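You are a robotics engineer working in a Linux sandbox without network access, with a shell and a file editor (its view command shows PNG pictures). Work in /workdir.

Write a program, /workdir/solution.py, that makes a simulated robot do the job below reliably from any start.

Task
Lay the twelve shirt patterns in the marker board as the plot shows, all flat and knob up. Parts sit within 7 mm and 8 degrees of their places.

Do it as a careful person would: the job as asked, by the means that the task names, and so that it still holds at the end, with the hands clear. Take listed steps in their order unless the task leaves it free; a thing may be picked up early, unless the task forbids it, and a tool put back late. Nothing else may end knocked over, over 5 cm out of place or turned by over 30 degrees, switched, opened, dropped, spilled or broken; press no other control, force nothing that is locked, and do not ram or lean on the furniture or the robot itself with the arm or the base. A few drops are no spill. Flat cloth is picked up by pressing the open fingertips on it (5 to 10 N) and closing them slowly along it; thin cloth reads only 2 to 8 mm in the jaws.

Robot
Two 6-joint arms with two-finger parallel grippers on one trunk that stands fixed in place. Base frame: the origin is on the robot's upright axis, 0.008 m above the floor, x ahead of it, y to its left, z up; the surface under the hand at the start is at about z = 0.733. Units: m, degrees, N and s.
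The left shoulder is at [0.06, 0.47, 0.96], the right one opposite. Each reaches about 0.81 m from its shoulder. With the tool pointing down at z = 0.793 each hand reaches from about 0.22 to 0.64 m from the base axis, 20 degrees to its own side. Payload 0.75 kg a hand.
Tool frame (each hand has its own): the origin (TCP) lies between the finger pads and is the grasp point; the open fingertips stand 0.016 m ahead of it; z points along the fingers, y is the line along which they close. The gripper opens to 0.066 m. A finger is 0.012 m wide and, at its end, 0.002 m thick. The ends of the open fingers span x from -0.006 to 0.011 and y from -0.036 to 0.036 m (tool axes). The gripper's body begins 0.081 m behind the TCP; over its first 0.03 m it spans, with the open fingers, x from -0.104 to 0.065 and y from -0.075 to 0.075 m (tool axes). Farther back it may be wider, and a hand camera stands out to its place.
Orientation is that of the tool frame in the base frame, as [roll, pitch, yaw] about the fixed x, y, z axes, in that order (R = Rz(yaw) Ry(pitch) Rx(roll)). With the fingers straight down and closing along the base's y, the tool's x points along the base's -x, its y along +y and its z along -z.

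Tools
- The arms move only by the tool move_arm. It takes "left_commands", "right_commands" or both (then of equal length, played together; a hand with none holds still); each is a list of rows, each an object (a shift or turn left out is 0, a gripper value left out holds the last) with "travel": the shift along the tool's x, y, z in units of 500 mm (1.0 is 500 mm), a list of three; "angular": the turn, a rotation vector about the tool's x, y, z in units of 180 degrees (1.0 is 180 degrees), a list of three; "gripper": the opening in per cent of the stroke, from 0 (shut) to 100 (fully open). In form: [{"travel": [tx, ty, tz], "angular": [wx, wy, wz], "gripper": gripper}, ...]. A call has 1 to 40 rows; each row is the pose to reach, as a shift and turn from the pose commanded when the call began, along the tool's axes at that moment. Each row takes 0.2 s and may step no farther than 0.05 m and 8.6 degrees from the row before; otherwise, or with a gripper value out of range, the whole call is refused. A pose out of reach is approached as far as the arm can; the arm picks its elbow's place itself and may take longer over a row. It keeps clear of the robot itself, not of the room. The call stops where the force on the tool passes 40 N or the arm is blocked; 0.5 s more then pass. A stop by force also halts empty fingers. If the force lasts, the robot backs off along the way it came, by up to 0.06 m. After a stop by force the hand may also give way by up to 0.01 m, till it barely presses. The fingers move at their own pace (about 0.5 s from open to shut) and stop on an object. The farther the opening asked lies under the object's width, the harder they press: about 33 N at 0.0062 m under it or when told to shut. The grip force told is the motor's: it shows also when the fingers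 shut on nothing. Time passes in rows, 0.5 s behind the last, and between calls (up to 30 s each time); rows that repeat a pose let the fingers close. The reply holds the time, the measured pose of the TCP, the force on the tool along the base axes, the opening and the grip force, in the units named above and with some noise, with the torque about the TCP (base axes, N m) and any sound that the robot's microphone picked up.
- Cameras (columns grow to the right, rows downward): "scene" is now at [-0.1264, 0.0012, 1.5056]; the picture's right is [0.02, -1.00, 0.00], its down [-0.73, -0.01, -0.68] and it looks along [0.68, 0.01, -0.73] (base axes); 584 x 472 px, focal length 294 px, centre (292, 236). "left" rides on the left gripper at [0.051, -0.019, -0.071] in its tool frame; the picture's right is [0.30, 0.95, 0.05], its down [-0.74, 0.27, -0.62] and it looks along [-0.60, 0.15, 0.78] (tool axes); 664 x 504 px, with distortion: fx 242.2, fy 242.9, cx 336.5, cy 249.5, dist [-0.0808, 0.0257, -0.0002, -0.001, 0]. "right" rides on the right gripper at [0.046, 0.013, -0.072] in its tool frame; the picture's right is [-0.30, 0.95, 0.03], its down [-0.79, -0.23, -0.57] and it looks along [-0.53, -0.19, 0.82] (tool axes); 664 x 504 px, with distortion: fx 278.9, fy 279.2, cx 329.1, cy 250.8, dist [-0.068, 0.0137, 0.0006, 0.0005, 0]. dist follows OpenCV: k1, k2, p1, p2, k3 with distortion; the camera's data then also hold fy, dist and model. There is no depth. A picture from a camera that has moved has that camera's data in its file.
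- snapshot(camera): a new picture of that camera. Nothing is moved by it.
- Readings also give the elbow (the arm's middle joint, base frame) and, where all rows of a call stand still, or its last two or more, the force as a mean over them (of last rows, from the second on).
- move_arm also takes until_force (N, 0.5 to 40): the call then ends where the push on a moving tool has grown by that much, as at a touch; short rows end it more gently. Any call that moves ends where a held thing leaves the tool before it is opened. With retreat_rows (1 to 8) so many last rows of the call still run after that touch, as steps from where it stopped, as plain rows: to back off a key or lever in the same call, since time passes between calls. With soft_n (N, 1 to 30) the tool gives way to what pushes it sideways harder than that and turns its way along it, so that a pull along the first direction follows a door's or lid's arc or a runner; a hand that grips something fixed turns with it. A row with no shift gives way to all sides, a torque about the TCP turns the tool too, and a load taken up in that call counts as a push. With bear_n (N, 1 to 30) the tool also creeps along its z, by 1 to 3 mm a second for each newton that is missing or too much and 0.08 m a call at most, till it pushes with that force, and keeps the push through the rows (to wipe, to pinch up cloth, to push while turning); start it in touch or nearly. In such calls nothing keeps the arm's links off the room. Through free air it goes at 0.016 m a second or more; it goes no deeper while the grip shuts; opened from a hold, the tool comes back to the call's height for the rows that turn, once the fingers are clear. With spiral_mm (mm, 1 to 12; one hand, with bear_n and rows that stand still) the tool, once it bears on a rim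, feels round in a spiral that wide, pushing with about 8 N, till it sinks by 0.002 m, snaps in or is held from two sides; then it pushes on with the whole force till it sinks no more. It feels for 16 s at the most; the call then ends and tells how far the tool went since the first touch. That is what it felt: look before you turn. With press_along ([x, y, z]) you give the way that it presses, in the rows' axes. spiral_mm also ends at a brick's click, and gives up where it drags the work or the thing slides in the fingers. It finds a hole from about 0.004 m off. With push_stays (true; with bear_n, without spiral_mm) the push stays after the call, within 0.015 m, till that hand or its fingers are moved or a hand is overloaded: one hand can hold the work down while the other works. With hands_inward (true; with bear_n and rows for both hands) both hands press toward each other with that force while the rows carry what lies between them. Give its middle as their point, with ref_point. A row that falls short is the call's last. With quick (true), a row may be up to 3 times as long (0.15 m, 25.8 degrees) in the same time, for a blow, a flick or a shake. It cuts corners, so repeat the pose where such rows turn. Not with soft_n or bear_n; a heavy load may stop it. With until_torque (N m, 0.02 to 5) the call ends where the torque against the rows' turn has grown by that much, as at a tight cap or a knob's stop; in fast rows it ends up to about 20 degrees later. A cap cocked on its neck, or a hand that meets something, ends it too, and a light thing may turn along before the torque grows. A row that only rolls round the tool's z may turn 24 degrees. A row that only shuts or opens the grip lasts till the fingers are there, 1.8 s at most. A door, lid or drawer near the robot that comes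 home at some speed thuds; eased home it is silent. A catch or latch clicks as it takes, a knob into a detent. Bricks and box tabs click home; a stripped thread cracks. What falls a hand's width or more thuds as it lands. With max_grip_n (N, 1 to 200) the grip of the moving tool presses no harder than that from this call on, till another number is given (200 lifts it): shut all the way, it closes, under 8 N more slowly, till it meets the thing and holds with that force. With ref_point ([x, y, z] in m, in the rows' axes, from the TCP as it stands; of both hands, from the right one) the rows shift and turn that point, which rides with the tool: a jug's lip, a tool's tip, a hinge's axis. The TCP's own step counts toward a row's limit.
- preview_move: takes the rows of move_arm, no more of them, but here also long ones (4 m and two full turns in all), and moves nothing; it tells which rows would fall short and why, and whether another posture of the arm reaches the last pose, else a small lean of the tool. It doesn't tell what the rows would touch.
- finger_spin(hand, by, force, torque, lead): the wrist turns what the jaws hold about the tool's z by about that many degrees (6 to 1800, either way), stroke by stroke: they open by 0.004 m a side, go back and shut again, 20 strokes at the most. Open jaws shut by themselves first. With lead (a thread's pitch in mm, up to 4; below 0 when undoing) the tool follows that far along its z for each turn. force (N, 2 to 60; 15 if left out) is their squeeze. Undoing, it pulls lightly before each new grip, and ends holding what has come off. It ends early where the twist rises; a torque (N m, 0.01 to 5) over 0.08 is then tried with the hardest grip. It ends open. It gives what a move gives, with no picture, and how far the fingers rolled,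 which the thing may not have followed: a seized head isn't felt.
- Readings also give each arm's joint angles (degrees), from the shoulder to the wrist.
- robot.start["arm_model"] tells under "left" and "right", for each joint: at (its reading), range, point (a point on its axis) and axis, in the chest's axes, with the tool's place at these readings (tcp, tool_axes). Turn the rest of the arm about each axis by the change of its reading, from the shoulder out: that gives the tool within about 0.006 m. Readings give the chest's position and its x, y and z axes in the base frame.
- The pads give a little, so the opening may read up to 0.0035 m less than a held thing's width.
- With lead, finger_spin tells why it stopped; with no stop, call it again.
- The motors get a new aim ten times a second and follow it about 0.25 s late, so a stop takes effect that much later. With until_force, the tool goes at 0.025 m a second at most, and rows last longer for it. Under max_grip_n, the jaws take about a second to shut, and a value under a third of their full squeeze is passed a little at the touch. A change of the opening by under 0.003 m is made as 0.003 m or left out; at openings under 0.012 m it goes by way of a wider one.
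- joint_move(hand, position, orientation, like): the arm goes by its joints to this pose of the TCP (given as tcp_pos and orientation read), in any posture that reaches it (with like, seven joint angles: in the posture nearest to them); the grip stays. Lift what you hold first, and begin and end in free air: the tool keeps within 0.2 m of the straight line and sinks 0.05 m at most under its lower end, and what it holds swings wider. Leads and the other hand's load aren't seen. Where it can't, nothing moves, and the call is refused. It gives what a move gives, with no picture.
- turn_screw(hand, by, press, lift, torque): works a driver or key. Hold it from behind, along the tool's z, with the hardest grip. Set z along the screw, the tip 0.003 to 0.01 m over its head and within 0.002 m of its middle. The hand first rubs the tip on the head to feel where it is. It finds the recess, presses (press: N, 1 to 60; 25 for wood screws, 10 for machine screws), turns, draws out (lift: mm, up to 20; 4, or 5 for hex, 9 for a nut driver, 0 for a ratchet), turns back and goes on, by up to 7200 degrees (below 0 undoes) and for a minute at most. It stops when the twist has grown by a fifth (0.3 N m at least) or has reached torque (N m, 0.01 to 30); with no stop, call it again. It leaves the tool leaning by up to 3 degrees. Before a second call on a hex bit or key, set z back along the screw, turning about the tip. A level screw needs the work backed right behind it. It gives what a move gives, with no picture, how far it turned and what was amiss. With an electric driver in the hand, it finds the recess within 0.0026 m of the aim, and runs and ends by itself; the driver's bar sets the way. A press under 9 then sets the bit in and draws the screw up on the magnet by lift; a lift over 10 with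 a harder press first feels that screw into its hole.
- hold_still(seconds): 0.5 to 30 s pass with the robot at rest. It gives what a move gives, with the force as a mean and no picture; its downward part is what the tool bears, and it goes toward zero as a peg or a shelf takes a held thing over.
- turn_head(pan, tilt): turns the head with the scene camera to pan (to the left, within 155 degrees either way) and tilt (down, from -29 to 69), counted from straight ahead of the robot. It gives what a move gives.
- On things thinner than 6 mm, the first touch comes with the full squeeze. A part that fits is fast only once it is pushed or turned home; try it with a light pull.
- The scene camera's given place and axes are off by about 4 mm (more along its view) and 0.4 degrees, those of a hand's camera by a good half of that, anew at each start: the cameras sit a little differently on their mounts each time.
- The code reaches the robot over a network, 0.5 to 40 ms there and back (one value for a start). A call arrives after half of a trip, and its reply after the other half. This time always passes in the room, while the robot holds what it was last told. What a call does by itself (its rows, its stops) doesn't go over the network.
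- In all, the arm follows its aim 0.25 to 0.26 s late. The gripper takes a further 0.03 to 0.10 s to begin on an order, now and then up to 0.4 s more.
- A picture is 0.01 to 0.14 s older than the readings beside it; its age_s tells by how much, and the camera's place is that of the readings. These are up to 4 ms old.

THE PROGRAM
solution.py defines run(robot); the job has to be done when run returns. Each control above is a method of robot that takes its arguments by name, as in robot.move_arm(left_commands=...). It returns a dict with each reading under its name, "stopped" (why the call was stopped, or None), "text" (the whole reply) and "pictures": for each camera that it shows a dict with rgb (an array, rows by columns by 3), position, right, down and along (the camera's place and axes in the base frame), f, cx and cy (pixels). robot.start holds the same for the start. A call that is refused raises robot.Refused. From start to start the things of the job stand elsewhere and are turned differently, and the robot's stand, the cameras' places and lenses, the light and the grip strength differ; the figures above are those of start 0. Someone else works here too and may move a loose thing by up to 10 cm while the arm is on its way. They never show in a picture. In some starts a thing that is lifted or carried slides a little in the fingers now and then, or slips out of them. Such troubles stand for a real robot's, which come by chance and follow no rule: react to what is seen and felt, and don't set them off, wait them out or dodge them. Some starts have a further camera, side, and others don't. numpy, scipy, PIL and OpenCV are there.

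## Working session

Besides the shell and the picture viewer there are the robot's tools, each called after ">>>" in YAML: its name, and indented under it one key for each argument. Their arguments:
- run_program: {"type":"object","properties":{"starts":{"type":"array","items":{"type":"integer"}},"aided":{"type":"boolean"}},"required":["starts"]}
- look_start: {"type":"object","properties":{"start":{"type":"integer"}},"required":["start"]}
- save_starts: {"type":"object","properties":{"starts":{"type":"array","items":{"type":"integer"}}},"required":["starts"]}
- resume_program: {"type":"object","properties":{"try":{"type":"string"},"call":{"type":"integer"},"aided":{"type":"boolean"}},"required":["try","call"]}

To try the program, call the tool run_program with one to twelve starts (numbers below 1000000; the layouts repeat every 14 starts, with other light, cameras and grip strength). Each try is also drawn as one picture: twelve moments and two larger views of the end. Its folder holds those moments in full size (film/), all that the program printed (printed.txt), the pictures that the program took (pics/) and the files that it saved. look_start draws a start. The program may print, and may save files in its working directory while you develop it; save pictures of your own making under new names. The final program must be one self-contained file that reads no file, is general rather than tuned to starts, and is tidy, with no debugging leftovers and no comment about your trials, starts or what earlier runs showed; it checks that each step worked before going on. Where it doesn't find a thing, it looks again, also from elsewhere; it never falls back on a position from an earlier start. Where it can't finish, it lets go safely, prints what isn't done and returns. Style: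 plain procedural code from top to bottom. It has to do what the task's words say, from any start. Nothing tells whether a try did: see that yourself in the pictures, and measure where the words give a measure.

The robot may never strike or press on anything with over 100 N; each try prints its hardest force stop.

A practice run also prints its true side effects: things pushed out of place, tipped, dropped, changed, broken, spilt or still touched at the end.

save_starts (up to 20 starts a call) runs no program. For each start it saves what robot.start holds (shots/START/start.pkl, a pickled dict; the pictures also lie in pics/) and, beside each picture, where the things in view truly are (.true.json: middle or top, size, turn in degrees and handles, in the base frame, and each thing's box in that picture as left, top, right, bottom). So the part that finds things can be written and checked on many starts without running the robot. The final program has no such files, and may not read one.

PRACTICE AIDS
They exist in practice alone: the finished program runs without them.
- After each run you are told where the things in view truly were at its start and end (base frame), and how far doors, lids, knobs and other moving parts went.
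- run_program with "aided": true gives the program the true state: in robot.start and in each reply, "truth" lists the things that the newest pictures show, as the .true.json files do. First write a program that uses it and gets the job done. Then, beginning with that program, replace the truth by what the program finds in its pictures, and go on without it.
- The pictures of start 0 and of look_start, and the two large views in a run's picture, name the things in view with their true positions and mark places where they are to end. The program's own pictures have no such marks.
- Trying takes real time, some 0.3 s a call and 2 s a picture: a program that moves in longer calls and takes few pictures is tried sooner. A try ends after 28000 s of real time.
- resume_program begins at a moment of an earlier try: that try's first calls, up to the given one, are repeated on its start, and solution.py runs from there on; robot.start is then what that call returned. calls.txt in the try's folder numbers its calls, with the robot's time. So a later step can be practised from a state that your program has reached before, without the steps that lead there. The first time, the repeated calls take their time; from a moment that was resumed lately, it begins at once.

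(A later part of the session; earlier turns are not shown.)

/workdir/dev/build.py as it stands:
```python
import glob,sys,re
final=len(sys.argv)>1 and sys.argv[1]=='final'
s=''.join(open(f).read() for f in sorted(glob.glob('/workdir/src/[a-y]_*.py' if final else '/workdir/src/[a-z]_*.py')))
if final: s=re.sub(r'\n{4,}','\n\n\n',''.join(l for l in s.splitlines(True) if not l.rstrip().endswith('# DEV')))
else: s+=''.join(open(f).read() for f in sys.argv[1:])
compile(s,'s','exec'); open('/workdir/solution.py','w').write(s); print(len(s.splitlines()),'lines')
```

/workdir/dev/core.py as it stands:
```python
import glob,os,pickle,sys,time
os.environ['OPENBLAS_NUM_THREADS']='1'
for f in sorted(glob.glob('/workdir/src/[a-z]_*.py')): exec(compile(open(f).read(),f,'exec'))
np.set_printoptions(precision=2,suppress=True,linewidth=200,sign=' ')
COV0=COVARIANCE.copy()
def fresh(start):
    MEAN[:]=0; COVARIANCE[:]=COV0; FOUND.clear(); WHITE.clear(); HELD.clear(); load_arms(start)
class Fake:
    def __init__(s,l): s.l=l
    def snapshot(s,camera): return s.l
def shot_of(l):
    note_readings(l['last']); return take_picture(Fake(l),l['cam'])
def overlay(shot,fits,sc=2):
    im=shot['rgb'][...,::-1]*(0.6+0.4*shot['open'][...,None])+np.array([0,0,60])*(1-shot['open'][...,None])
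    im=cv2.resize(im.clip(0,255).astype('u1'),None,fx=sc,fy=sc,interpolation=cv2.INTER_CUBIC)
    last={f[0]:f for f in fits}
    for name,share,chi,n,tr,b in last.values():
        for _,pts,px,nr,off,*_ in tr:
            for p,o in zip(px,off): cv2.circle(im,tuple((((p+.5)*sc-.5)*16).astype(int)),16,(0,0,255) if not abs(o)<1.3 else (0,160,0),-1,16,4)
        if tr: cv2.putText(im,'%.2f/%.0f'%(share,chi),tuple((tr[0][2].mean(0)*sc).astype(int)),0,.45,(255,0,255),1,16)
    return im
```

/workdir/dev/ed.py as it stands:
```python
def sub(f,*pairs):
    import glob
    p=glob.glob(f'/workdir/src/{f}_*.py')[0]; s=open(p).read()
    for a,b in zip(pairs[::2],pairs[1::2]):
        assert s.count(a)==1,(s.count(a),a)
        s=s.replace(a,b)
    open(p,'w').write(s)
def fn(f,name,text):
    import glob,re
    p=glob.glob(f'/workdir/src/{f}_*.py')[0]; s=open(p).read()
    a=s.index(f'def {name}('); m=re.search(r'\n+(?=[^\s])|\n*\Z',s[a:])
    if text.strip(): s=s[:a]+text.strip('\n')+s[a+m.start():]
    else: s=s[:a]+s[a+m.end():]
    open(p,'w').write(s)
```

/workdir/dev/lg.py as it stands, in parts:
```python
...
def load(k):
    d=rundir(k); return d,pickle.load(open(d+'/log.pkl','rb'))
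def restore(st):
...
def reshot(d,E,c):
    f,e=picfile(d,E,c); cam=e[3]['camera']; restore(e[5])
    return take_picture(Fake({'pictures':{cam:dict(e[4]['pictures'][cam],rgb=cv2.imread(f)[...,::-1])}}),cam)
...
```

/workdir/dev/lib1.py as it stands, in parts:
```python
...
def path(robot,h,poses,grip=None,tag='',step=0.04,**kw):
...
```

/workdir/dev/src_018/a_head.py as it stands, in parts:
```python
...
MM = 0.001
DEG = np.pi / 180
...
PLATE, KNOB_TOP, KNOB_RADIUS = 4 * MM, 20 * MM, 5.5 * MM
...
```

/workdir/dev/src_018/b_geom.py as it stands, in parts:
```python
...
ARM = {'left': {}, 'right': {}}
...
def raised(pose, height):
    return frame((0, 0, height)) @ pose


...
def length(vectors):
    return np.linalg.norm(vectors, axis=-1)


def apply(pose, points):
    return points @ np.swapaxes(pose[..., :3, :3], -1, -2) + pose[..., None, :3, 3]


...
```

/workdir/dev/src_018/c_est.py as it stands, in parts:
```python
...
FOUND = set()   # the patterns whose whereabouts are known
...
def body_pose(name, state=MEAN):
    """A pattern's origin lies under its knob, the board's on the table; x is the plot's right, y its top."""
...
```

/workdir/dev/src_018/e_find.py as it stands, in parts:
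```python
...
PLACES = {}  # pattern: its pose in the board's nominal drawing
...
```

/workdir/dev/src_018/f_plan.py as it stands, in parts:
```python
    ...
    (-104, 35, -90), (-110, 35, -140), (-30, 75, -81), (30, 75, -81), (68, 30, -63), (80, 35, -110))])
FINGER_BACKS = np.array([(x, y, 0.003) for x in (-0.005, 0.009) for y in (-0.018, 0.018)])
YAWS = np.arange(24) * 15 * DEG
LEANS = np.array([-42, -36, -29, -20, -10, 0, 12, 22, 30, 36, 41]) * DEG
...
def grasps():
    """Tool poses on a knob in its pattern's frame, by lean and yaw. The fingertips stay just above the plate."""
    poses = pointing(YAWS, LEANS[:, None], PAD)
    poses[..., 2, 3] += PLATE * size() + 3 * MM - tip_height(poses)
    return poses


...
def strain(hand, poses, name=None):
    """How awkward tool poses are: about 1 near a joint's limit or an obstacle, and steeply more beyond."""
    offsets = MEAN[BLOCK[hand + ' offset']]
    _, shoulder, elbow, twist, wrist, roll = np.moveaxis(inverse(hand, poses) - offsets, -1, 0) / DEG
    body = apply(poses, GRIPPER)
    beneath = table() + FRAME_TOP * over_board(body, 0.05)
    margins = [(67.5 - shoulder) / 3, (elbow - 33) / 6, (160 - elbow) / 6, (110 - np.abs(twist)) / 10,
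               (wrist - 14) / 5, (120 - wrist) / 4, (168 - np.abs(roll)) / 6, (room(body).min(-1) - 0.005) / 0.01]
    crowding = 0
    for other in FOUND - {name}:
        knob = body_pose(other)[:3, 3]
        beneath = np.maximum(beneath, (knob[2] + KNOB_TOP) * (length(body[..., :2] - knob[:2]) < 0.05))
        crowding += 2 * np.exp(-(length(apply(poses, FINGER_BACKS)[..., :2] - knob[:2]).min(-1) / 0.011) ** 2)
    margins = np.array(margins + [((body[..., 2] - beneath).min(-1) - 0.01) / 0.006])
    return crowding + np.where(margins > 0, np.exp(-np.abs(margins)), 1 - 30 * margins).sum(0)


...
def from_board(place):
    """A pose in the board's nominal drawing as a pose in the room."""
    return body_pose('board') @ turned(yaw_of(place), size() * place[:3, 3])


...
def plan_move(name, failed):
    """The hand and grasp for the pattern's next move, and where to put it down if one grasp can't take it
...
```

>>> run_program:
  starts: [206,207,208,209,210,211,212,213,214,215]

```text
start 206: the program ran to its end; ended at 878 s after 522 calls; force stops 0; side effects: none; picture: runs/018_start206/film.png
truly, at the start (base frame, m): back pattern middle [0.639, 0.413, 0.741], turned 52.0 degrees; front pattern middle [0.306, -0.43, 0.741], turned 95.0 degrees; front pattern middle [0.485, -0.467, 0.741], turned -11.0 degrees; sleeve pattern middle [0.413, 0.33, 0.741], turned 171.0 degrees; sleeve pattern middle [0.383, -0.232, 0.741], turned -177.0 degrees; yoke pattern middle [0.651, -0.216, 0.741], turned -23.0 degrees; collar pattern middle [0.632, -0.365, 0.741], turned -179.0 degrees; collar stand pattern middle [0.315, 0.277, 0.741], turned 95.0 degrees; cuff pattern middle [0.614, 0.171, 0.741], turned 36.0 degrees; cuff pattern middle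 [0.329, 0.454, 0.741], turned 86.0 degrees; pocket pattern middle [0.249, 0.31, 0.741], turned 19.0 degrees; pocket pattern middle [0.271, 0.432, 0.741], turned -148.0 degrees
truly, at the end (base frame, m): back pattern middle [0.366, 0.078, 0.751], turned -85.0 degrees; front pattern middle [0.459, 0.086, 0.751], turned -85.0 degrees; front pattern middle [0.522, 0.091, 0.751], turned 95.0 degrees; sleeve pattern middle [0.363, -0.059, 0.751], turned -85.0 degrees; sleeve pattern middle [0.441, -0.051, 0.751], turned 95.0 degrees; yoke pattern middle [0.495, -0.032, 0.751], turned -85.0 degrees; collar pattern middle [0.517, -0.031, 0.751], turned -85.0 degrees; collar stand pattern middle [0.533, -0.03, 0.751], turned -85.0 degrees; cuff pattern middle [0.552, -0.008, 0.751], turned 95.0 degrees; cuff pattern middle [0.554, -0.059, 0.751], turned 96.0 degrees; pocket pattern middle [0.495, -0.093, 0.751], turned -85.0 degrees; pocket pattern middle [0.527, -0.091, 0.751], turned -87.0 degrees
All twelve patterns lie flat in their places.

start 207: the program ran to its end; ended at 761 s after 442 calls; force stops 0; side effects: none; picture: runs/018_start207/film.png
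truly, at the start (base frame, m): back pattern middle [0.587, 0.395, 0.74], turned 164.0 degrees; front pattern middle [0.386, 0.328, 0.74], turned 97.0 degrees; front pattern middle [0.345, -0.171, 0.74], turned 104.0 degrees; sleeve pattern middle [0.388, -0.392, 0.74], turned -138.0 degrees; sleeve pattern middle [0.474, -0.158, 0.74], turned 147.0 degrees; yoke pattern middle [0.645, -0.136, 0.74], turned -67.0 degrees; collar pattern middle [0.299, 0.368, 0.74], turned 98.0 degrees; collar stand pattern middle [0.718, -0.355, 0.74], turned -68.0 degrees; cuff pattern middle [0.667, 0.207, 0.74], turned -27.0 degrees; cuff pattern middle [0.473, 0.654, 0.74], turned -117.0 degrees; pocket pattern middle [0.346, 0.468, 0.74], turned -102.0 degrees; pocket pattern middle [0.425, 0.444, 0.74], turned -65.0 degrees
truly, at the end (base frame, m): back pattern middle [0.416, 0.151, 0.75], turned -88.0 degrees; front pattern middle [0.511, 0.153, 0.75], turned -88.0 degrees; front pattern middle [0.575, 0.156, 0.75], turned 92.0 degrees; sleeve pattern middle [0.485, 0.016, 0.75], turned 92.0 degrees; sleeve pattern middle [0.404, 0.011, 0.75], turned -88.0 degrees; yoke pattern middle [0.542, 0.03, 0.75], turned -88.0 degrees; collar pattern middle [0.566, 0.031, 0.75], turned -88.0 degrees; collar stand pattern middle [0.582, 0.034, 0.75], turned -88.0 degrees; cuff pattern middle [0.603, 0.001, 0.75], turned -88.0 degrees; cuff pattern middle [0.6, 0.053, 0.75], turned 92.0 degrees; pocket pattern middle [0.539, -0.032, 0.75], turned -88.0 degrees; pocket pattern middle [0.572, -0.031, 0.75], turned -88.0 degrees
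All twelve patterns lie flat in their places.

start 208: the program ran to its end; ended at 1002 s after 527 calls; force stops 0; side effects: none; picture: runs/018_start208/film.png
truly, at the start (base frame, m): back pattern middle [0.311, -0.44, 0.741], turned 66.0 degrees; front pattern middle [0.341, 0.31, 0.741], turned -81.0 degrees; front pattern middle [0.269, -0.186, 0.741], turned 92.0 degrees; sleeve pattern middle [0.464, 0.34, 0.741], turned -85.0 degrees; sleeve pattern middle [0.464, -0.208, 0.741], turned -104.0 degrees; yoke pattern middle [0.574, -0.345, 0.741], turned -141.0 degrees; collar pattern middle [0.393, -0.298, 0.741], turned -154.0 degrees; collar stand pattern middle [0.231, 0.523, 0.741], turned 16.0 degrees; cuff pattern middle [0.695, 0.363, 0.741], turned -139.0 degrees; cuff pattern middle [0.429, 0.442, 0.741], turned 175.0 degrees; pocket pattern middle [0.228, 0.402, 0.741], turned 59.0 degrees; pocket pattern middle [0.463, 0.576, 0.741], turned 112.0 degrees; marker plot middle [0.722, 0.021, 0.859], turned -88.0 degrees
truly, at the end (base frame, m): back pattern middle [0.34, 0.105, 0.751], turned -89.0 degrees; front pattern middle [0.43, 0.107, 0.751], turned -89.0 degrees; front pattern middle [0.492, 0.11, 0.751], turned 91.0 degrees; sleeve pattern middle [0.403, -0.025, 0.751], turned 91.0 degrees; sleeve pattern middle [0.326, -0.03, 0.751], turned -89.0 degrees; yoke pattern middle [0.456, -0.014, 0.751], turned -89.0 degrees; collar pattern middle [0.477, -0.011, 0.751], turned -87.0 degrees; collar stand pattern middle [0.495, -0.01, 0.751], turned -89.0 degrees; cuff pattern middle [0.514, 0.011, 0.751], turned -89.0 degrees; cuff pattern middle [0.517, -0.042, 0.751], turned -89.0 degrees; pocket pattern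 middle [0.487, -0.072, 0.751], turned -89.0 degrees; pocket pattern middle [0.454, -0.072, 0.751], turned -89.0 degrees; overlock thread cone middle [0.472, -0.791, 0.792], turned -89.0 degrees
All twelve patterns lie flat in their places.

start 209: the program ran to its end; ended at 757 s after 473 calls; force stops 0; side effects: none; picture: runs/018_start209/film.png
truly, at the start (base frame, m): back pattern middle [0.558, 0.294, 0.746], turned -142.0 degrees; front pattern middle [0.242, -0.185, 0.746], turned -94.0 degrees; front pattern middle [0.416, 0.307, 0.746], turned 76.0 degrees; sleeve pattern middle [0.539, -0.272, 0.746], turned 94.0 degrees; sleeve pattern middle [0.412, -0.208, 0.746], turned -71.0 degrees; yoke pattern middle [0.471, -0.451, 0.746], turned -84.0 degrees; collar pattern middle [0.387, -0.395, 0.746], turned 28.0 degrees; collar stand pattern middle [0.243, 0.242, 0.746], turned -75.0 degrees; cuff pattern middle [0.386, 0.495, 0.746], turned 70.0 degrees; cuff pattern middle [0.312, 0.378, 0.746], turned 134.0 degrees; pocket pattern middle [0.496, 0.516, 0.746], turned 44.0 degrees; pocket pattern middle [0.347, 0.426, 0.746], turned 66.0 degrees; marker plot middle [0.723, -0.045, 0.866], turned -86.0 degrees
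truly, at the end (base frame, m): back pattern middle [0.349, 0.122, 0.757], turned -94.0 degrees; front pattern middle [0.444, 0.114, 0.757], turned -94.0 degrees; front pattern middle [0.511, 0.11, 0.757], turned 86.0 degrees; sleeve pattern middle [0.325, -0.018, 0.757], turned -94.0 degrees; sleeve pattern middle [0.407, -0.022, 0.757], turned 86.0 degrees; yoke pattern middle [0.466, -0.012, 0.757], turned -94.0 degrees; collar pattern middle [0.489, -0.014, 0.757], turned -94.0 degrees; collar stand pattern middle [0.505, -0.013, 0.757], turned -93.0 degrees; cuff pattern middle [0.523, -0.047, 0.757], turned -94.0 degrees; cuff pattern middle [0.525, 0.005, 0.757], turned -94.0 degrees; pocket pattern middle [0.49, -0.077, 0.757], turned -94.0 degrees; pocket pattern middle [0.456, -0.075, 0.757], turned -94.0 degrees; overlock thread cone middle [0.411, -0.786, 0.791], turned -94.0 degrees; cone dish middle [0.317, -0.781, 0.745], turned -94.0 degrees
All twelve patterns lie flat in their places.

start 210: the program ran to its end; ended at 751 s after 466 calls; force stops 0; side effects: none; picture: runs/018_start210/film.png
truly, at the start (base frame, m): back pattern middle [0.524, 0.354, 0.742], turned -51.0 degrees; front pattern middle [0.236, -0.344, 0.742], turned -92.0 degrees; front pattern middle [0.57, -0.176, 0.742], turned -123.0 degrees; sleeve pattern middle [0.367, 0.337, 0.742], turned 97.0 degrees; sleeve pattern middle [0.35, -0.142, 0.742], turned 122.0 degrees; yoke pattern middle [0.274, 0.138, 0.742], turned -94.0 degrees; collar pattern middle [0.436, -0.407, 0.742], turned 104.0 degrees; collar stand pattern middle [0.494, -0.37, 0.742], turned -68.0 degrees; cuff pattern middle [0.627, 0.483, 0.742], turned -100.0 degrees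; cuff pattern middle [0.276, 0.374, 0.742], turned 92.0 degrees; pocket pattern middle [0.425, 0.436, 0.742], turned 65.0 degrees; pocket pattern middle [0.301, 0.467, 0.742], turned -178.0 degrees
truly, at the end (base frame, m): back pattern middle [0.375, 0.124, 0.751], turned -95.0 degrees; front pattern middle [0.464, 0.117, 0.751], turned -95.0 degrees; front pattern middle [0.525, 0.111, 0.751], turned 85.0 degrees; sleeve pattern middle [0.352, -0.006, 0.751], turned -95.0 degrees; sleeve pattern middle [0.425, -0.01, 0.751], turned 85.0 degrees; yoke pattern middle [0.481, -0.002, 0.751], turned -95.0 degrees; collar pattern middle [0.501, -0.004, 0.751], turned -95.0 degrees; collar stand pattern middle [0.517, -0.004, 0.751], turned -95.0 degrees; cuff pattern middle [0.537, 0.014, 0.751], turned -95.0 degrees; cuff pattern middle [0.533, -0.037, 0.751], turned -95.0 degrees; pocket pattern middle [0.47, -0.06, 0.751], turned -95.0 degrees; pocket pattern middle [0.502, -0.063, 0.751], turned -95.0 degrees; overlock thread cone middle [0.413, -0.78, 0.791], turned -95.0 degrees; cone dish middle [0.32, -0.773, 0.742], turned -95.0 degrees
All twelve patterns lie flat in their places.

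start 211: the program ran to its end; ended at 1299 s after 678 calls; force stops 1, the hardest at 40 N; side effects: none; picture: runs/018_start211/film.png
truly, at the start (base frame, m): back pattern middle [0.49, 0.303, 0.742], turned 95.0 degrees; front pattern middle [0.361, -0.322, 0.742], turned 126.0 degrees; front pattern middle [0.303, 0.197, 0.742], turned 70.0 degrees; sleeve pattern middle [0.598, -0.271, 0.742], turned -103.0 degrees; sleeve pattern middle [0.485, -0.238, 0.742], turned -69.0 degrees; yoke pattern middle [0.522, -0.477, 0.742], turned 38.0 degrees; collar pattern middle [0.345, 0.323, 0.742], turned -4.0 degrees; collar stand pattern middle [0.777, -0.437, 0.742], turned 177.0 degrees; cuff pattern middle [0.37, 0.451, 0.742], turned 154.0 degrees; cuff pattern middle [0.456, 0.432, 0.742], turned 124.0 degrees; pocket pattern middle [0.292, 0.367, 0.742], turned 88.0 degrees; pocket pattern middle [0.305, -0.028, 0.742], turned 66.0 degrees
truly, at the end (base frame, m): back pattern middle [0.405, 0.017, 0.751], turned -82.0 degrees; front pattern middle [0.492, 0.029, 0.751], turned -83.0 degrees; front pattern middle [0.552, 0.034, 0.751], turned 97.0 degrees; sleeve pattern middle [0.405, -0.112, 0.751], turned -83.0 degrees; sleeve pattern middle [0.479, -0.103, 0.751], turned 97.0 degrees; yoke pattern middle [0.53, -0.079, 0.751], turned -84.0 degrees; collar pattern middle [0.552, -0.08, 0.751], turned -83.0 degrees; collar stand pattern middle [0.569, -0.078, 0.751], turned -84.0 degrees; cuff pattern middle [0.583, -0.055, 0.751], turned 97.0 degrees; cuff pattern middle [0.59, -0.101, 0.751], turned 97.0 degrees; pocket pattern middle [0.566, -0.138, 0.751], turned -83.0 degrees; pocket pattern middle [0.531, -0.138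, 0.751], turned -84.0 degrees
The left front slipped out of the fingers.
All twelve patterns lie flat in their places.

start 212: the program ran to its end; ended at 936 s after 587 calls; force stops 0; side effects: none; picture: runs/018_start212/film.png
truly, at the start (base frame, m): back pattern middle [0.592, -0.238, 0.745], turned 21.0 degrees; front pattern middle [0.325, -0.309, 0.745], turned -55.0 degrees; front pattern middle [0.316, 0.176, 0.745], turned 13.0 degrees; sleeve pattern middle [0.481, 0.294, 0.745], turned 22.0 degrees; sleeve pattern middle [0.46, -0.291, 0.745], turned -92.0 degrees; yoke pattern middle [0.222, 0.307, 0.745], turned 73.0 degrees; collar pattern middle [0.48, -0.4, 0.745], turned -151.0 degrees; collar stand pattern middle [0.751, -0.263, 0.745], turned 166.0 degrees; cuff pattern middle [0.2, 0.395, 0.745], turned 5.0 degrees; cuff pattern middle [0.422, 0.385, 0.745], turned 128.0 degrees; pocket pattern middle [0.251, 0.457, 0.745], turned 89.0 degrees; pocket pattern middle [0.562, 0.372, 0.745], turned -51.0 degrees
truly, at the end (base frame, m): back pattern middle [0.371, 0.034, 0.755], turned -82.0 degrees; front pattern middle [0.458, 0.048, 0.755], turned -82.0 degrees; front pattern middle [0.517, 0.055, 0.755], turned 98.0 degrees; sleeve pattern middle [0.376, -0.096, 0.755], turned -82.0 degrees; sleeve pattern middle [0.451, -0.084, 0.755], turned 98.0 degrees; yoke pattern middle [0.501, -0.064, 0.755], turned -83.0 degrees; collar pattern middle [0.522, -0.06, 0.755], turned -82.0 degrees; collar stand pattern middle [0.538, -0.059, 0.755], turned -82.0 degrees; cuff pattern middle [0.551, -0.037, 0.755], turned 98.0 degrees; cuff pattern middle [0.558, -0.086, 0.755], turned 98.0 degrees; pocket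 pattern middle [0.535, -0.118, 0.755], turned -82.0 degrees; pocket pattern middle [0.504, -0.12, 0.755], turned -81.0 degrees
All twelve patterns lie flat in their places.

start 213: the program ran to its end; ended at 734 s after 492 calls; force stops 0; side effects: none; picture: runs/018_start213/film.png
truly, at the start (base frame, m): back pattern middle [0.538, 0.431, 0.744], turned -163.0 degrees; front pattern middle [0.445, -0.177, 0.744], turned -98.0 degrees; front pattern middle [0.32, -0.191, 0.744], turned 103.0 degrees; sleeve pattern middle [0.327, 0.472, 0.744], turned 143.0 degrees; sleeve pattern middle [0.565, -0.345, 0.744], turned 36.0 degrees; yoke pattern middle [0.26, 0.282, 0.744], turned 109.0 degrees; collar pattern middle [0.412, -0.342, 0.744], turned 88.0 degrees; collar stand pattern middle [0.373, -0.367, 0.744], turned 94.0 degrees; cuff pattern middle [0.654, 0.493, 0.744], turned -100.0 degrees; cuff pattern middle [0.608, 0.193, 0.744], turned -96.0 degrees; pocket pattern middle [0.532, 0.307, 0.744], turned -93.0 degrees; pocket pattern middle [0.313, 0.285, 0.744], turned 18.0 degrees
truly, at the end (base frame, m): back pattern middle [0.362, 0.146, 0.754], turned -87.0 degrees; front pattern middle [0.46, 0.152, 0.754], turned -87.0 degrees; front pattern middle [0.527, 0.153, 0.754], turned 93.0 degrees; sleeve pattern middle [0.436, 0.009, 0.754], turned 93.0 degrees; sleeve pattern middle [0.352, 0.002, 0.754], turned -87.0 degrees; yoke pattern middle [0.495, 0.026, 0.754], turned -87.0 degrees; collar pattern middle [0.518, 0.027, 0.754], turned -87.0 degrees; collar stand pattern middle [0.537, 0.028, 0.754], turned -87.0 degrees; cuff pattern middle [0.555, 0.051, 0.754], turned -87.0 degrees; cuff pattern middle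 [0.557, -0.004, 0.754], turned -87.0 degrees; pocket pattern middle [0.492, -0.039, 0.754], turned -87.0 degrees; pocket pattern middle [0.528, -0.037, 0.754], turned -86.0 degrees; cone dish middle [0.433, -0.754, 0.742], turned -87.0 degrees; overlock thread cone middle [0.527, -0.749, 0.791], turned -87.0 degrees
All twelve patterns lie flat in their places.

start 214: the program ran to its end; ended at 981 s after 570 calls; force stops 0; side effects: none; picture: runs/018_start214/film.png
truly, at the start (base frame, m): back pattern middle [0.683, 0.271, 0.743], turned 125.0 degrees; front pattern middle [0.557, -0.24, 0.743], turned -53.0 degrees; front pattern middle [0.518, 0.28, 0.743], turned 52.0 degrees; sleeve pattern middle [0.291, -0.235, 0.743], turned 88.0 degrees; sleeve pattern middle [0.41, -0.243, 0.743], turned -97.0 degrees; yoke pattern middle [0.384, -0.354, 0.743], turned 37.0 degrees; collar pattern middle [0.254, -0.409, 0.743], turned 61.0 degrees; collar stand pattern middle [0.323, 0.165, 0.743], turned 102.0 degrees; cuff pattern middle [0.575, 0.404, 0.743], turned -12.0 degrees; cuff pattern middle [0.373, 0.375, 0.743], turned -86.0 degrees; pocket pattern middle [0.37, 0.291, 0.743], turned -55.0 degrees; pocket pattern middle [0.416, 0.433, 0.743], turned -107.0 degrees
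truly, at the end (base frame, m): back pattern middle [0.431, 0.09, 0.752], turned -102.0 degrees; front pattern middle [0.517, 0.07, 0.752], turned -102.0 degrees; front pattern middle [0.577, 0.058, 0.752], turned 78.0 degrees; sleeve pattern middle [0.463, -0.051, 0.752], turned 78.0 degrees; sleeve pattern middle [0.388, -0.035, 0.752], turned -102.0 degrees; yoke pattern middle [0.518, -0.05, 0.752], turned -103.0 degrees; collar pattern middle [0.54, -0.055, 0.752], turned -102.0 degrees; collar stand pattern middle [0.555, -0.058, 0.752], turned -102.0 degrees; cuff pattern middle [0.566, -0.09, 0.752], turned 78.0 degrees; cuff pattern middle [0.576, -0.043, 0.752], turned -102.0 degrees; pocket pattern middle [0.531, -0.111, 0.752], turned -102.0 degrees; pocket pattern middle [0.501, -0.105, 0.752], turned -102.0 degrees; overlock thread cone middle [0.357, -0.811, 0.788], turned -102.0 degrees
All twelve patterns lie flat in their places.

start 215: the program ran to its end; ended at 768 s after 515 calls; force stops 0; side effects: none; picture: runs/018_start215/film.png
truly, at the start (base frame, m): back pattern middle [0.48, 0.337, 0.746], turned 115.0 degrees; front pattern middle [0.581, -0.323, 0.746], turned 78.0 degrees; front pattern middle [0.298, 0.14, 0.746], turned 10.0 degrees; sleeve pattern middle [0.318, -0.296, 0.746], turned 91.0 degrees; sleeve pattern middle [0.438, -0.404, 0.746], turned -96.0 degrees; yoke pattern middle [0.593, -0.467, 0.746], turned -21.0 degrees; collar pattern middle [0.261, 0.024, 0.746], turned 85.0 degrees; collar stand pattern middle [0.471, -0.573, 0.746], turned 89.0 degrees; cuff pattern middle [0.565, 0.124, 0.746], turned -103.0 degrees; cuff pattern middle [0.708, 0.196, 0.746], turned 131.0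 degrees; pocket pattern middle [0.494, 0.183, 0.746], turned -116.0 degrees; pocket pattern middle [0.293, 0.287, 0.746], turned 8.0 degrees
truly, at the end (base frame, m): back pattern middle [0.377, -0.018, 0.756], turned -88.0 degrees; front pattern middle [0.468, -0.013, 0.756], turned -88.0 degrees; front pattern middle [0.53, -0.014, 0.756], turned 92.0 degrees; sleeve pattern middle [0.441, -0.147, 0.756], turned 92.0 degrees; sleeve pattern middle [0.364, -0.151, 0.756], turned -88.0 degrees; yoke pattern middle [0.497, -0.134, 0.756], turned -88.0 degrees; collar pattern middle [0.519, -0.131, 0.756], turned -88.0 degrees; collar stand pattern middle [0.534, -0.131, 0.756], turned -88.0 degrees; cuff pattern middle [0.551, -0.11, 0.756], turned 93.0 degrees; cuff pattern middle [0.556, -0.161, 0.756], turned -88.0 degrees; pocket pattern middle [0.529, -0.19, 0.756], turned -88.0 degrees; pocket pattern middle [0.495, -0.193, 0.756], turned -88.0 degrees
All twelve patterns lie flat in their places.
```

```bash
cd /workdir/dev; cp ../solution.py final_018.py; grep -v -E "s (move_arm|snapshot)$" ../runs/018_start211/calls.txt | cut -c1-200 | head -20; python3 build.py
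```

```text
1 1.2 s joint_move
2 3.0 s joint_move
3 4.2 s turn_head
375 873.9 s joint_move
599 1167.2 s joint_move
1577 lines
```

>>> run_program:
  starts: [211]
  aided: true

```text
start 211: the program ran to its end; ended at 1236 s after 649 calls; force stops 0; side effects: none; picture: runs/019_start211/film.png
truly, at the start (base frame, m): back pattern middle [0.49, 0.303, 0.742], turned 95.0 degrees; front pattern middle [0.361, -0.322, 0.742], turned 126.0 degrees; front pattern middle [0.303, 0.197, 0.742], turned 70.0 degrees; sleeve pattern middle [0.598, -0.271, 0.742], turned -103.0 degrees; sleeve pattern middle [0.485, -0.238, 0.742], turned -69.0 degrees; yoke pattern middle [0.522, -0.477, 0.742], turned 38.0 degrees; collar pattern middle [0.345, 0.323, 0.742], turned -4.0 degrees; collar stand pattern middle [0.777, -0.437, 0.742], turned 177.0 degrees; cuff pattern middle [0.37, 0.451, 0.742], turned 154.0 degrees; cuff pattern middle [0.456, 0.432, 0.742], turned 124.0 degrees; pocket pattern middle [0.292, 0.367, 0.742], turned 88.0 degrees; pocket pattern middle [0.305, -0.028, 0.742], turned 66.0 degrees
truly, at the end (base frame, m): back pattern middle [0.406, 0.015, 0.751], turned -83.0 degrees; front pattern middle [0.492, 0.028, 0.751], turned -83.0 degrees; front pattern middle [0.552, 0.034, 0.751], turned 97.0 degrees; sleeve pattern middle [0.407, -0.115, 0.751], turned -83.0 degrees; sleeve pattern middle [0.48, -0.104, 0.751], turned 97.0 degrees; yoke pattern middle [0.532, -0.083, 0.751], turned -83.0 degrees; collar pattern middle [0.553, -0.08, 0.751], turned -83.0 degrees; collar stand pattern middle [0.568, -0.079, 0.751], turned -83.0 degrees; cuff pattern middle [0.584, -0.058, 0.751], turned -82.0 degrees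; cuff pattern middle [0.59, -0.105, 0.751], turned 97.0 degrees; pocket pattern middle [0.534, -0.142, 0.751], turned -83.0 degrees; pocket pattern middle [0.565, -0.137, 0.751], turned -83.0 degrees
All twelve patterns lie flat in their places.
calls 649 cpu 70 218 FAILED pocket 1 T F F
```

```bash
cd /workdir/runs/018_start211; sed -n '360,382p' calls.txt | tr '\n' ';'; echo; ls pics | grep -E "^3(5|6|7|8)" | tr '\n' ' '; cd /workdir/dev; cat > pv.py <<'EOF'
import sys,glob,cv2,json,numpy as np
d=sorted(glob.glob('/workdir/runs/*'+sys.argv[1]))[-1]; ims=[]
for c in range(int(sys.argv[2]),int(sys.argv[3])+1):
    for f in glob.glob(d+'/pics/%03d_*.png'%c):
        im=cv2.resize(cv2.imread(f),(398,302))[:230]; cv2.putText(im,f.split('/')[-1][:-4],(5,16),0,.5,(0,255,255),1); ims.append(im)
        try: print(c,np.round(json.load(open(f[:-3]+'json'))['position'],3),end='; ')
        except Exception: pass
while len(ims)%4: ims.append(ims[0]*0)
cv2.imwrite('a.png',np.vstack([np.hstack(ims[i:i+4]) for i in range(0,len(ims),4)]))
EOF
python3 pv.py 018_start211 355 384
```

```text
360 862.5 s snapshot;361 863.8 s move_arm;362 863.8 s snapshot;363 865.0 s move_arm;364 865.9 s move_arm;365 865.9 s snapshot;366 867.0 s move_arm;367 867.9 s move_arm;368 868.8 s move_arm;369 868.8 s snapshot;370 869.7 s move_arm;371 870.8 s move_arm;372 870.8 s snapshot;373 872.3 s move_arm;374 872.3 s snapshot;375 873.9 s joint_move;376 880.5 s move_arm;377 887.7 s move_arm;378 887.7 s snapshot;379 889.8 s move_arm;380 890.7 s move_arm;381 891.6 s move_arm;382 892.5 s move_arm;
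351_left.json 351_left.png 353_left.json 353_left.png 358_right.json 358_right.png 360_right.json 360_right.png 362_right.json 362_right.png 365_right.json 365_right.png 367_right.json 367_right.png 370_right.json 370_right.png 375_right.json 375_right.png 379_right.json 379_right.png 384_right.json 384_right.png 387_right.json 387_right.png 389_right.json 389_right.png 358 [0.391 0.019 0.928]; 360 [0.391 0.018 0.873]; 362 [0.392 0.018 0.848]; 365 [0.393 0.018 0.893]; 367 [ 0.584 -0.076  0.898]; 370 [ 0.583 -0.071  0.876]; 375 [ 0.585 -0.073  0.86 ]; 379 [ 0.583 -0.074  0.853]; 384 [ 0.587 -0.075  0.854]; 
```

View /workdir/dev/a.png

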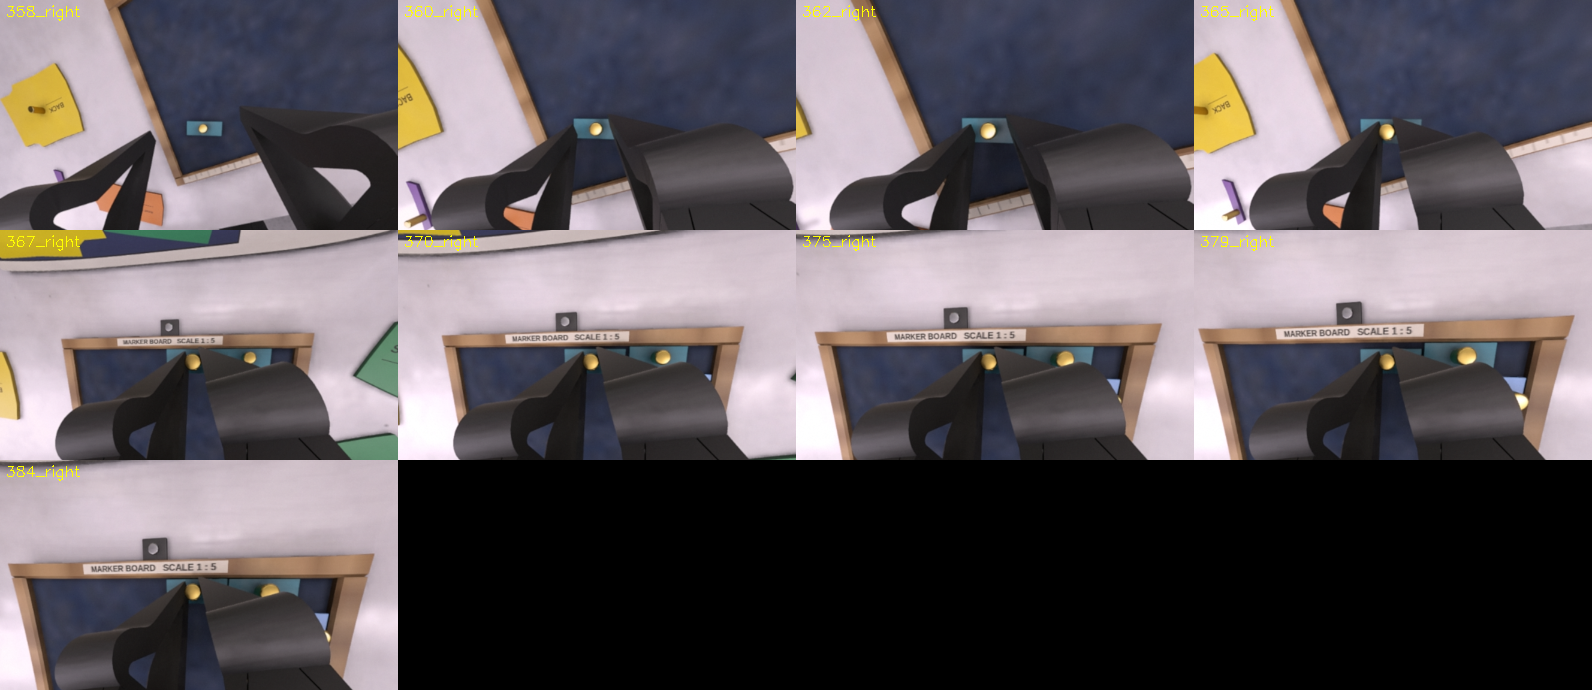

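```bash
cd /workdir/dev; cat > pv.py <<'EOF'
import sys,glob,cv2,json,numpy as np
d=sorted(glob.glob('/workdir/runs/*'+sys.argv[1]))[-1]; ims=[]
S=[int(l.split()[0]) for l in open(d+'/calls.txt') if 'snapshot' in l]
fs=sorted((f for f in glob.glob(d+'/pics/*.png') if '/000_' not in f),key=lambda f:int(f.split('/')[-1].split('_')[0])); print(len(S),len(fs))
R=list(map(int,sys.argv[2:]))
for c,f in zip(S,fs):
    if any(a<=c<=b for a,b in zip(R[::2],R[1::2])):
        im=cv2.resize(cv2.imread(f),(398,302))[:230]; cv2.putText(im,str(c),(5,16),0,.5,(0,255,255),1); ims.append(im)
        try: print(c,np.round(json.load(open(f[:-3]+'json'))['position'],3),end='; ')
        except Exception: pass
while len(ims)%4: ims.append(ims[0]*0)
cv2.imwrite('a.png',np.vstack([np.hstack(ims[i:i+4]) for i in range(0,len(ims),4)]))
EOF
python3 pv.py 018_start211 358 378 596 604
```

```text
230 230
360 [ 0.584 -0.115  0.88 ]; 362 [ 0.584 -0.115  0.865]; 365 [ 0.585 -0.115  0.856]; 369 [ 0.588 -0.116  0.857]; 372 [ 0.587 -0.114  0.874]; 374 [ 0.588 -0.116  0.906]; 378 [0.316 0.362 0.902]; 597 [ 0.348 -0.313  0.893]; 601 [ 0.336 -0.157  0.977]; 603 [ 0.443 -0.162  0.92 ]; 
```

View /workdir/dev/a.png

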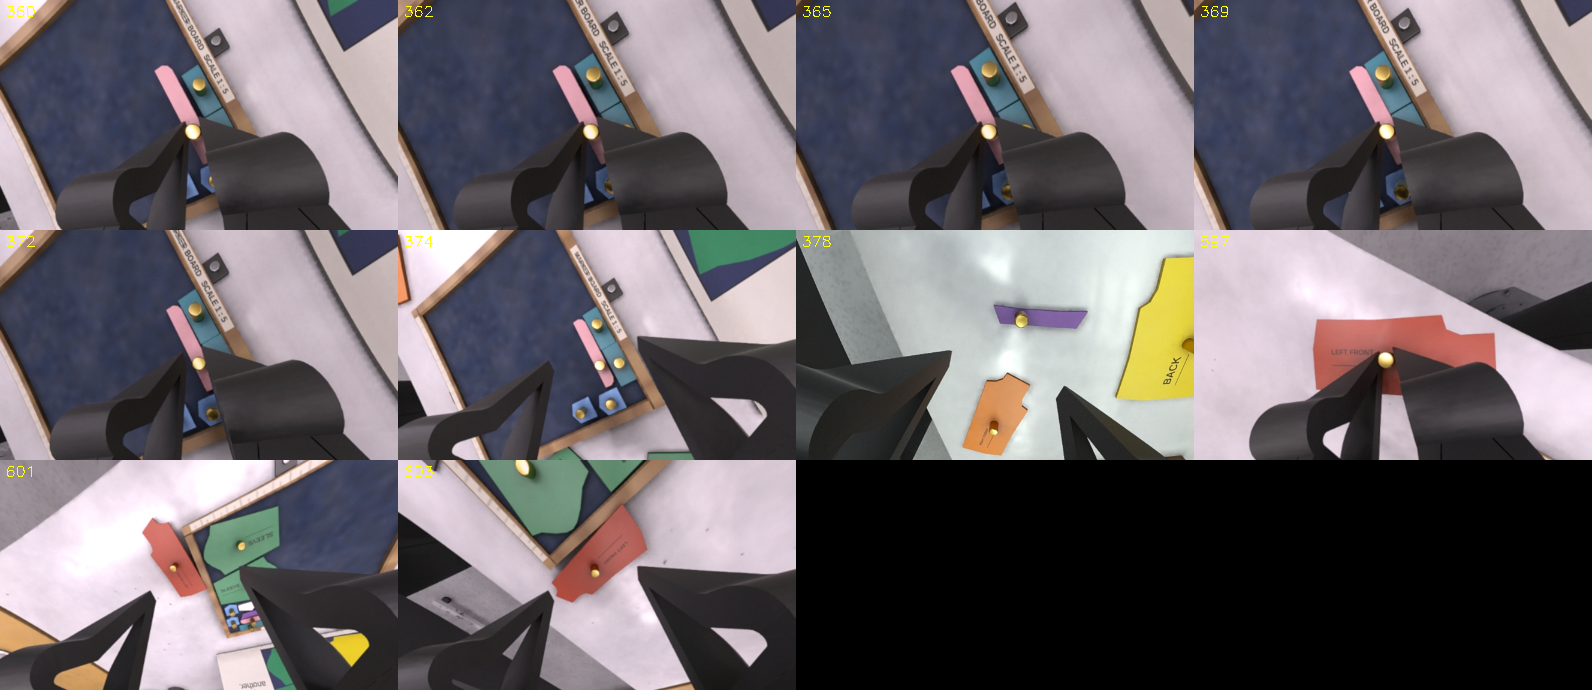

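```bash
cd /workdir; cat > solution.py <<'EOF'
def run(robot):
    print(robot.start['right_force'], robot.start['right_width'], robot.start['right_tcp_pos'], robot.start.get('stops so far'))
    r = robot.move_arm(right_commands=[{'gripper': 28}, {}, {}])
    print(r['stopped'], r['right_force'], r['right_width'], r['right_tcp_pos'], r['right_joint angles'])
EOF
```

```text
(no output)
```

>>> resume_program:
  try: "018_start211"
  call: 369

```text
start 211: the program ran to its end; ended at 870 s after 1 calls; force stops 0; side effects: marker cuff9 is still touched; picture: runs/020_start211/film.png
truly, at the start (base frame, m): back pattern middle [0.49, 0.303, 0.742], turned 95.0 degrees; front pattern middle [0.361, -0.322, 0.742], turned 126.0 degrees; front pattern middle [0.303, 0.197, 0.742], turned 70.0 degrees; sleeve pattern middle [0.598, -0.271, 0.742], turned -103.0 degrees; sleeve pattern middle [0.485, -0.238, 0.742], turned -69.0 degrees; yoke pattern middle [0.522, -0.477, 0.742], turned 38.0 degrees; collar pattern middle [0.345, 0.323, 0.742], turned -4.0 degrees; collar stand pattern middle [0.777, -0.437, 0.742], turned 177.0 degrees; cuff pattern middle [0.37, 0.451, 0.742], turned 154.0 degrees; cuff pattern middle [0.456, 0.432, 0.742], turned 124.0 degrees; pocket pattern middle [0.292, 0.367, 0.742], turned 88.0 degrees; pocket pattern middle [0.305, -0.028, 0.742], turned 66.0 degrees
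truly, at the end (base frame, m): back pattern middle [0.49, 0.303, 0.742], turned 95.0 degrees; front pattern middle [0.361, -0.322, 0.742], turned 126.0 degrees; front pattern middle [0.303, 0.197, 0.742], turned 70.0 degrees; sleeve pattern middle [0.598, -0.271, 0.742], turned -103.0 degrees; sleeve pattern middle [0.485, -0.238, 0.742], turned -69.0 degrees; yoke pattern middle [0.522, -0.477, 0.742], turned 38.0 degrees; collar pattern middle [0.345, 0.323, 0.742], turned -4.0 degrees; collar stand pattern middle [0.57, -0.077, 0.751], turned -83.0 degrees; cuff pattern middle [0.583, -0.05, 0.751], turned 97.0 degrees; cuff pattern middle [0.59, -0.101, 0.751], turned 97.0 degrees; pocket pattern middle [0.566, -0.138, 0.751], turned -83.0 degrees; pocket pattern middle [0.531, -0.138, 0.751], turned -84.0 degrees; marker plot middle [0.771, 0.016, 0.863], turned -84.0 degrees
[-7.6, -3.2, 1.6] 0.0097 [0.5744, -0.1046, 0.7682] None
None [-5.0, -1.9, 2.7] 0.0181 [0.5715, -0.1008, 0.7694] [26.8, 57.4, 0.0, 61.7, 44.8, 44.5, 100.3]
```

```bash
cd /workdir/dev; cp final_018.py ../solution.py; python3 - <<'EOF'
from ed import *
sub('f','for x in (-0.005, 0.009) for y in (-0.018, 0.018)])','for x in (-0.004, 0.0025, 0.009) for y in (-0.018, 0.018)])',
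'crowding += 2 * np.exp(-(length(apply(poses, FINGER_BACKS)[..., :2] - knob[:2]).min(-1) / 0.011) ** 2)',
'crowding += 8 * np.exp(-length(apply(poses, FINGER_BACKS)[..., :2] - knob[:2]).min(-1) / 0.005)')
EOF
cat > v16.py <<'EOF'
from lg import *
import core
core.note=lambda *a,**k:0
def clear(n,g):
    t=from_board(PLACES[n])@g; return min([length(apply(t,FINGER_BACKS)[:,:2]-body_pose(o)[:2,3]).min() for o in FOUND-{n}])/MM
O=[];N=[]
for d in sorted(glob.glob('/workdir/runs/01[479]_*')):
    d,E=load(os.path.basename(d)); SN=[e for e in E if e[0]=='call' and e[2]=='snapshot']; sh={h:reshot(d,E,[e[1] for e in SN if e[3]['camera']==h][0]) for h in ARM}; out=[]
    for e in E:
        if e[0]=='note' and e[2][0]=='plan' and e[2][1] in ('collar','collar stand','yoke'):
            n=e[2][1]; restore([s for s in SN if s[1]>e[1]][0][5]); FOUND.add(n)
            for h in ARM: ARM[h]['shot']=sh[h]
            g=grasps()[list(np.round(LEANS/DEG)).index(e[2][3]),e[2][4]//15]; h,g2,rest=plan_move(n,[])
            O.append(clear(n,g) if e[2][-1] is None else -1); N.append(clear(n,g2) if rest is None else -1)
for X in O,N: X=np.array(X); print((X<0).sum(),np.sort(X[X>0])[:16].round(1))
EOF
python3 v16.py
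```

```text
11 [  3.7  11.9  12.3  14.   14.1  14.2  14.3  14.8  15.2  16.2  17.1  17.4  17.5  18.   19.9  20. ]
11 [  3.7  11.9  12.3  14.   14.1  14.2  14.3  14.8  15.2  16.2  17.1  17.4  17.5  18.   19.9  19.9]
```

```bash
cd /workdir/dev; python3 - <<'EOF'
from ed import *
sub('f','''        knob = body_pose(other)[:3, 3]
        beneath = np.maximum(beneath, (knob[2] + KNOB_TOP) * (length(body[..., :2] - knob[:2]) < 0.05))
        crowding += 8 * np.exp(-length(apply(poses, FINGER_BACKS)[..., :2] - knob[:2]).min(-1) / 0.005)''',
'''        knob = raised(body_pose(other), KNOB_TOP)[:3, 3]
        beneath = np.maximum(beneath, knob[2] * (length(body[..., :2] - knob[:2]) < 0.05))
        crowding += 20 * np.exp(-length((apply(poses, FINGER_BACKS) - knob) * [1, 1, 0.4]).min(-1) / (4 * MM))''')
EOF
python3 v16.py; python3 build.py
```

```text
11 [  3.7  11.9  12.3  14.   14.1  14.2  14.3  14.8  15.2  16.2  17.1  17.4  17.5  18.   19.9  20. ]
12 [ 14.   14.1  14.3  14.8  15.2  16.2  16.7  17.1  17.4  17.5  18.   18.3  19.1  19.9  19.9  20. ]
1577 lines
```

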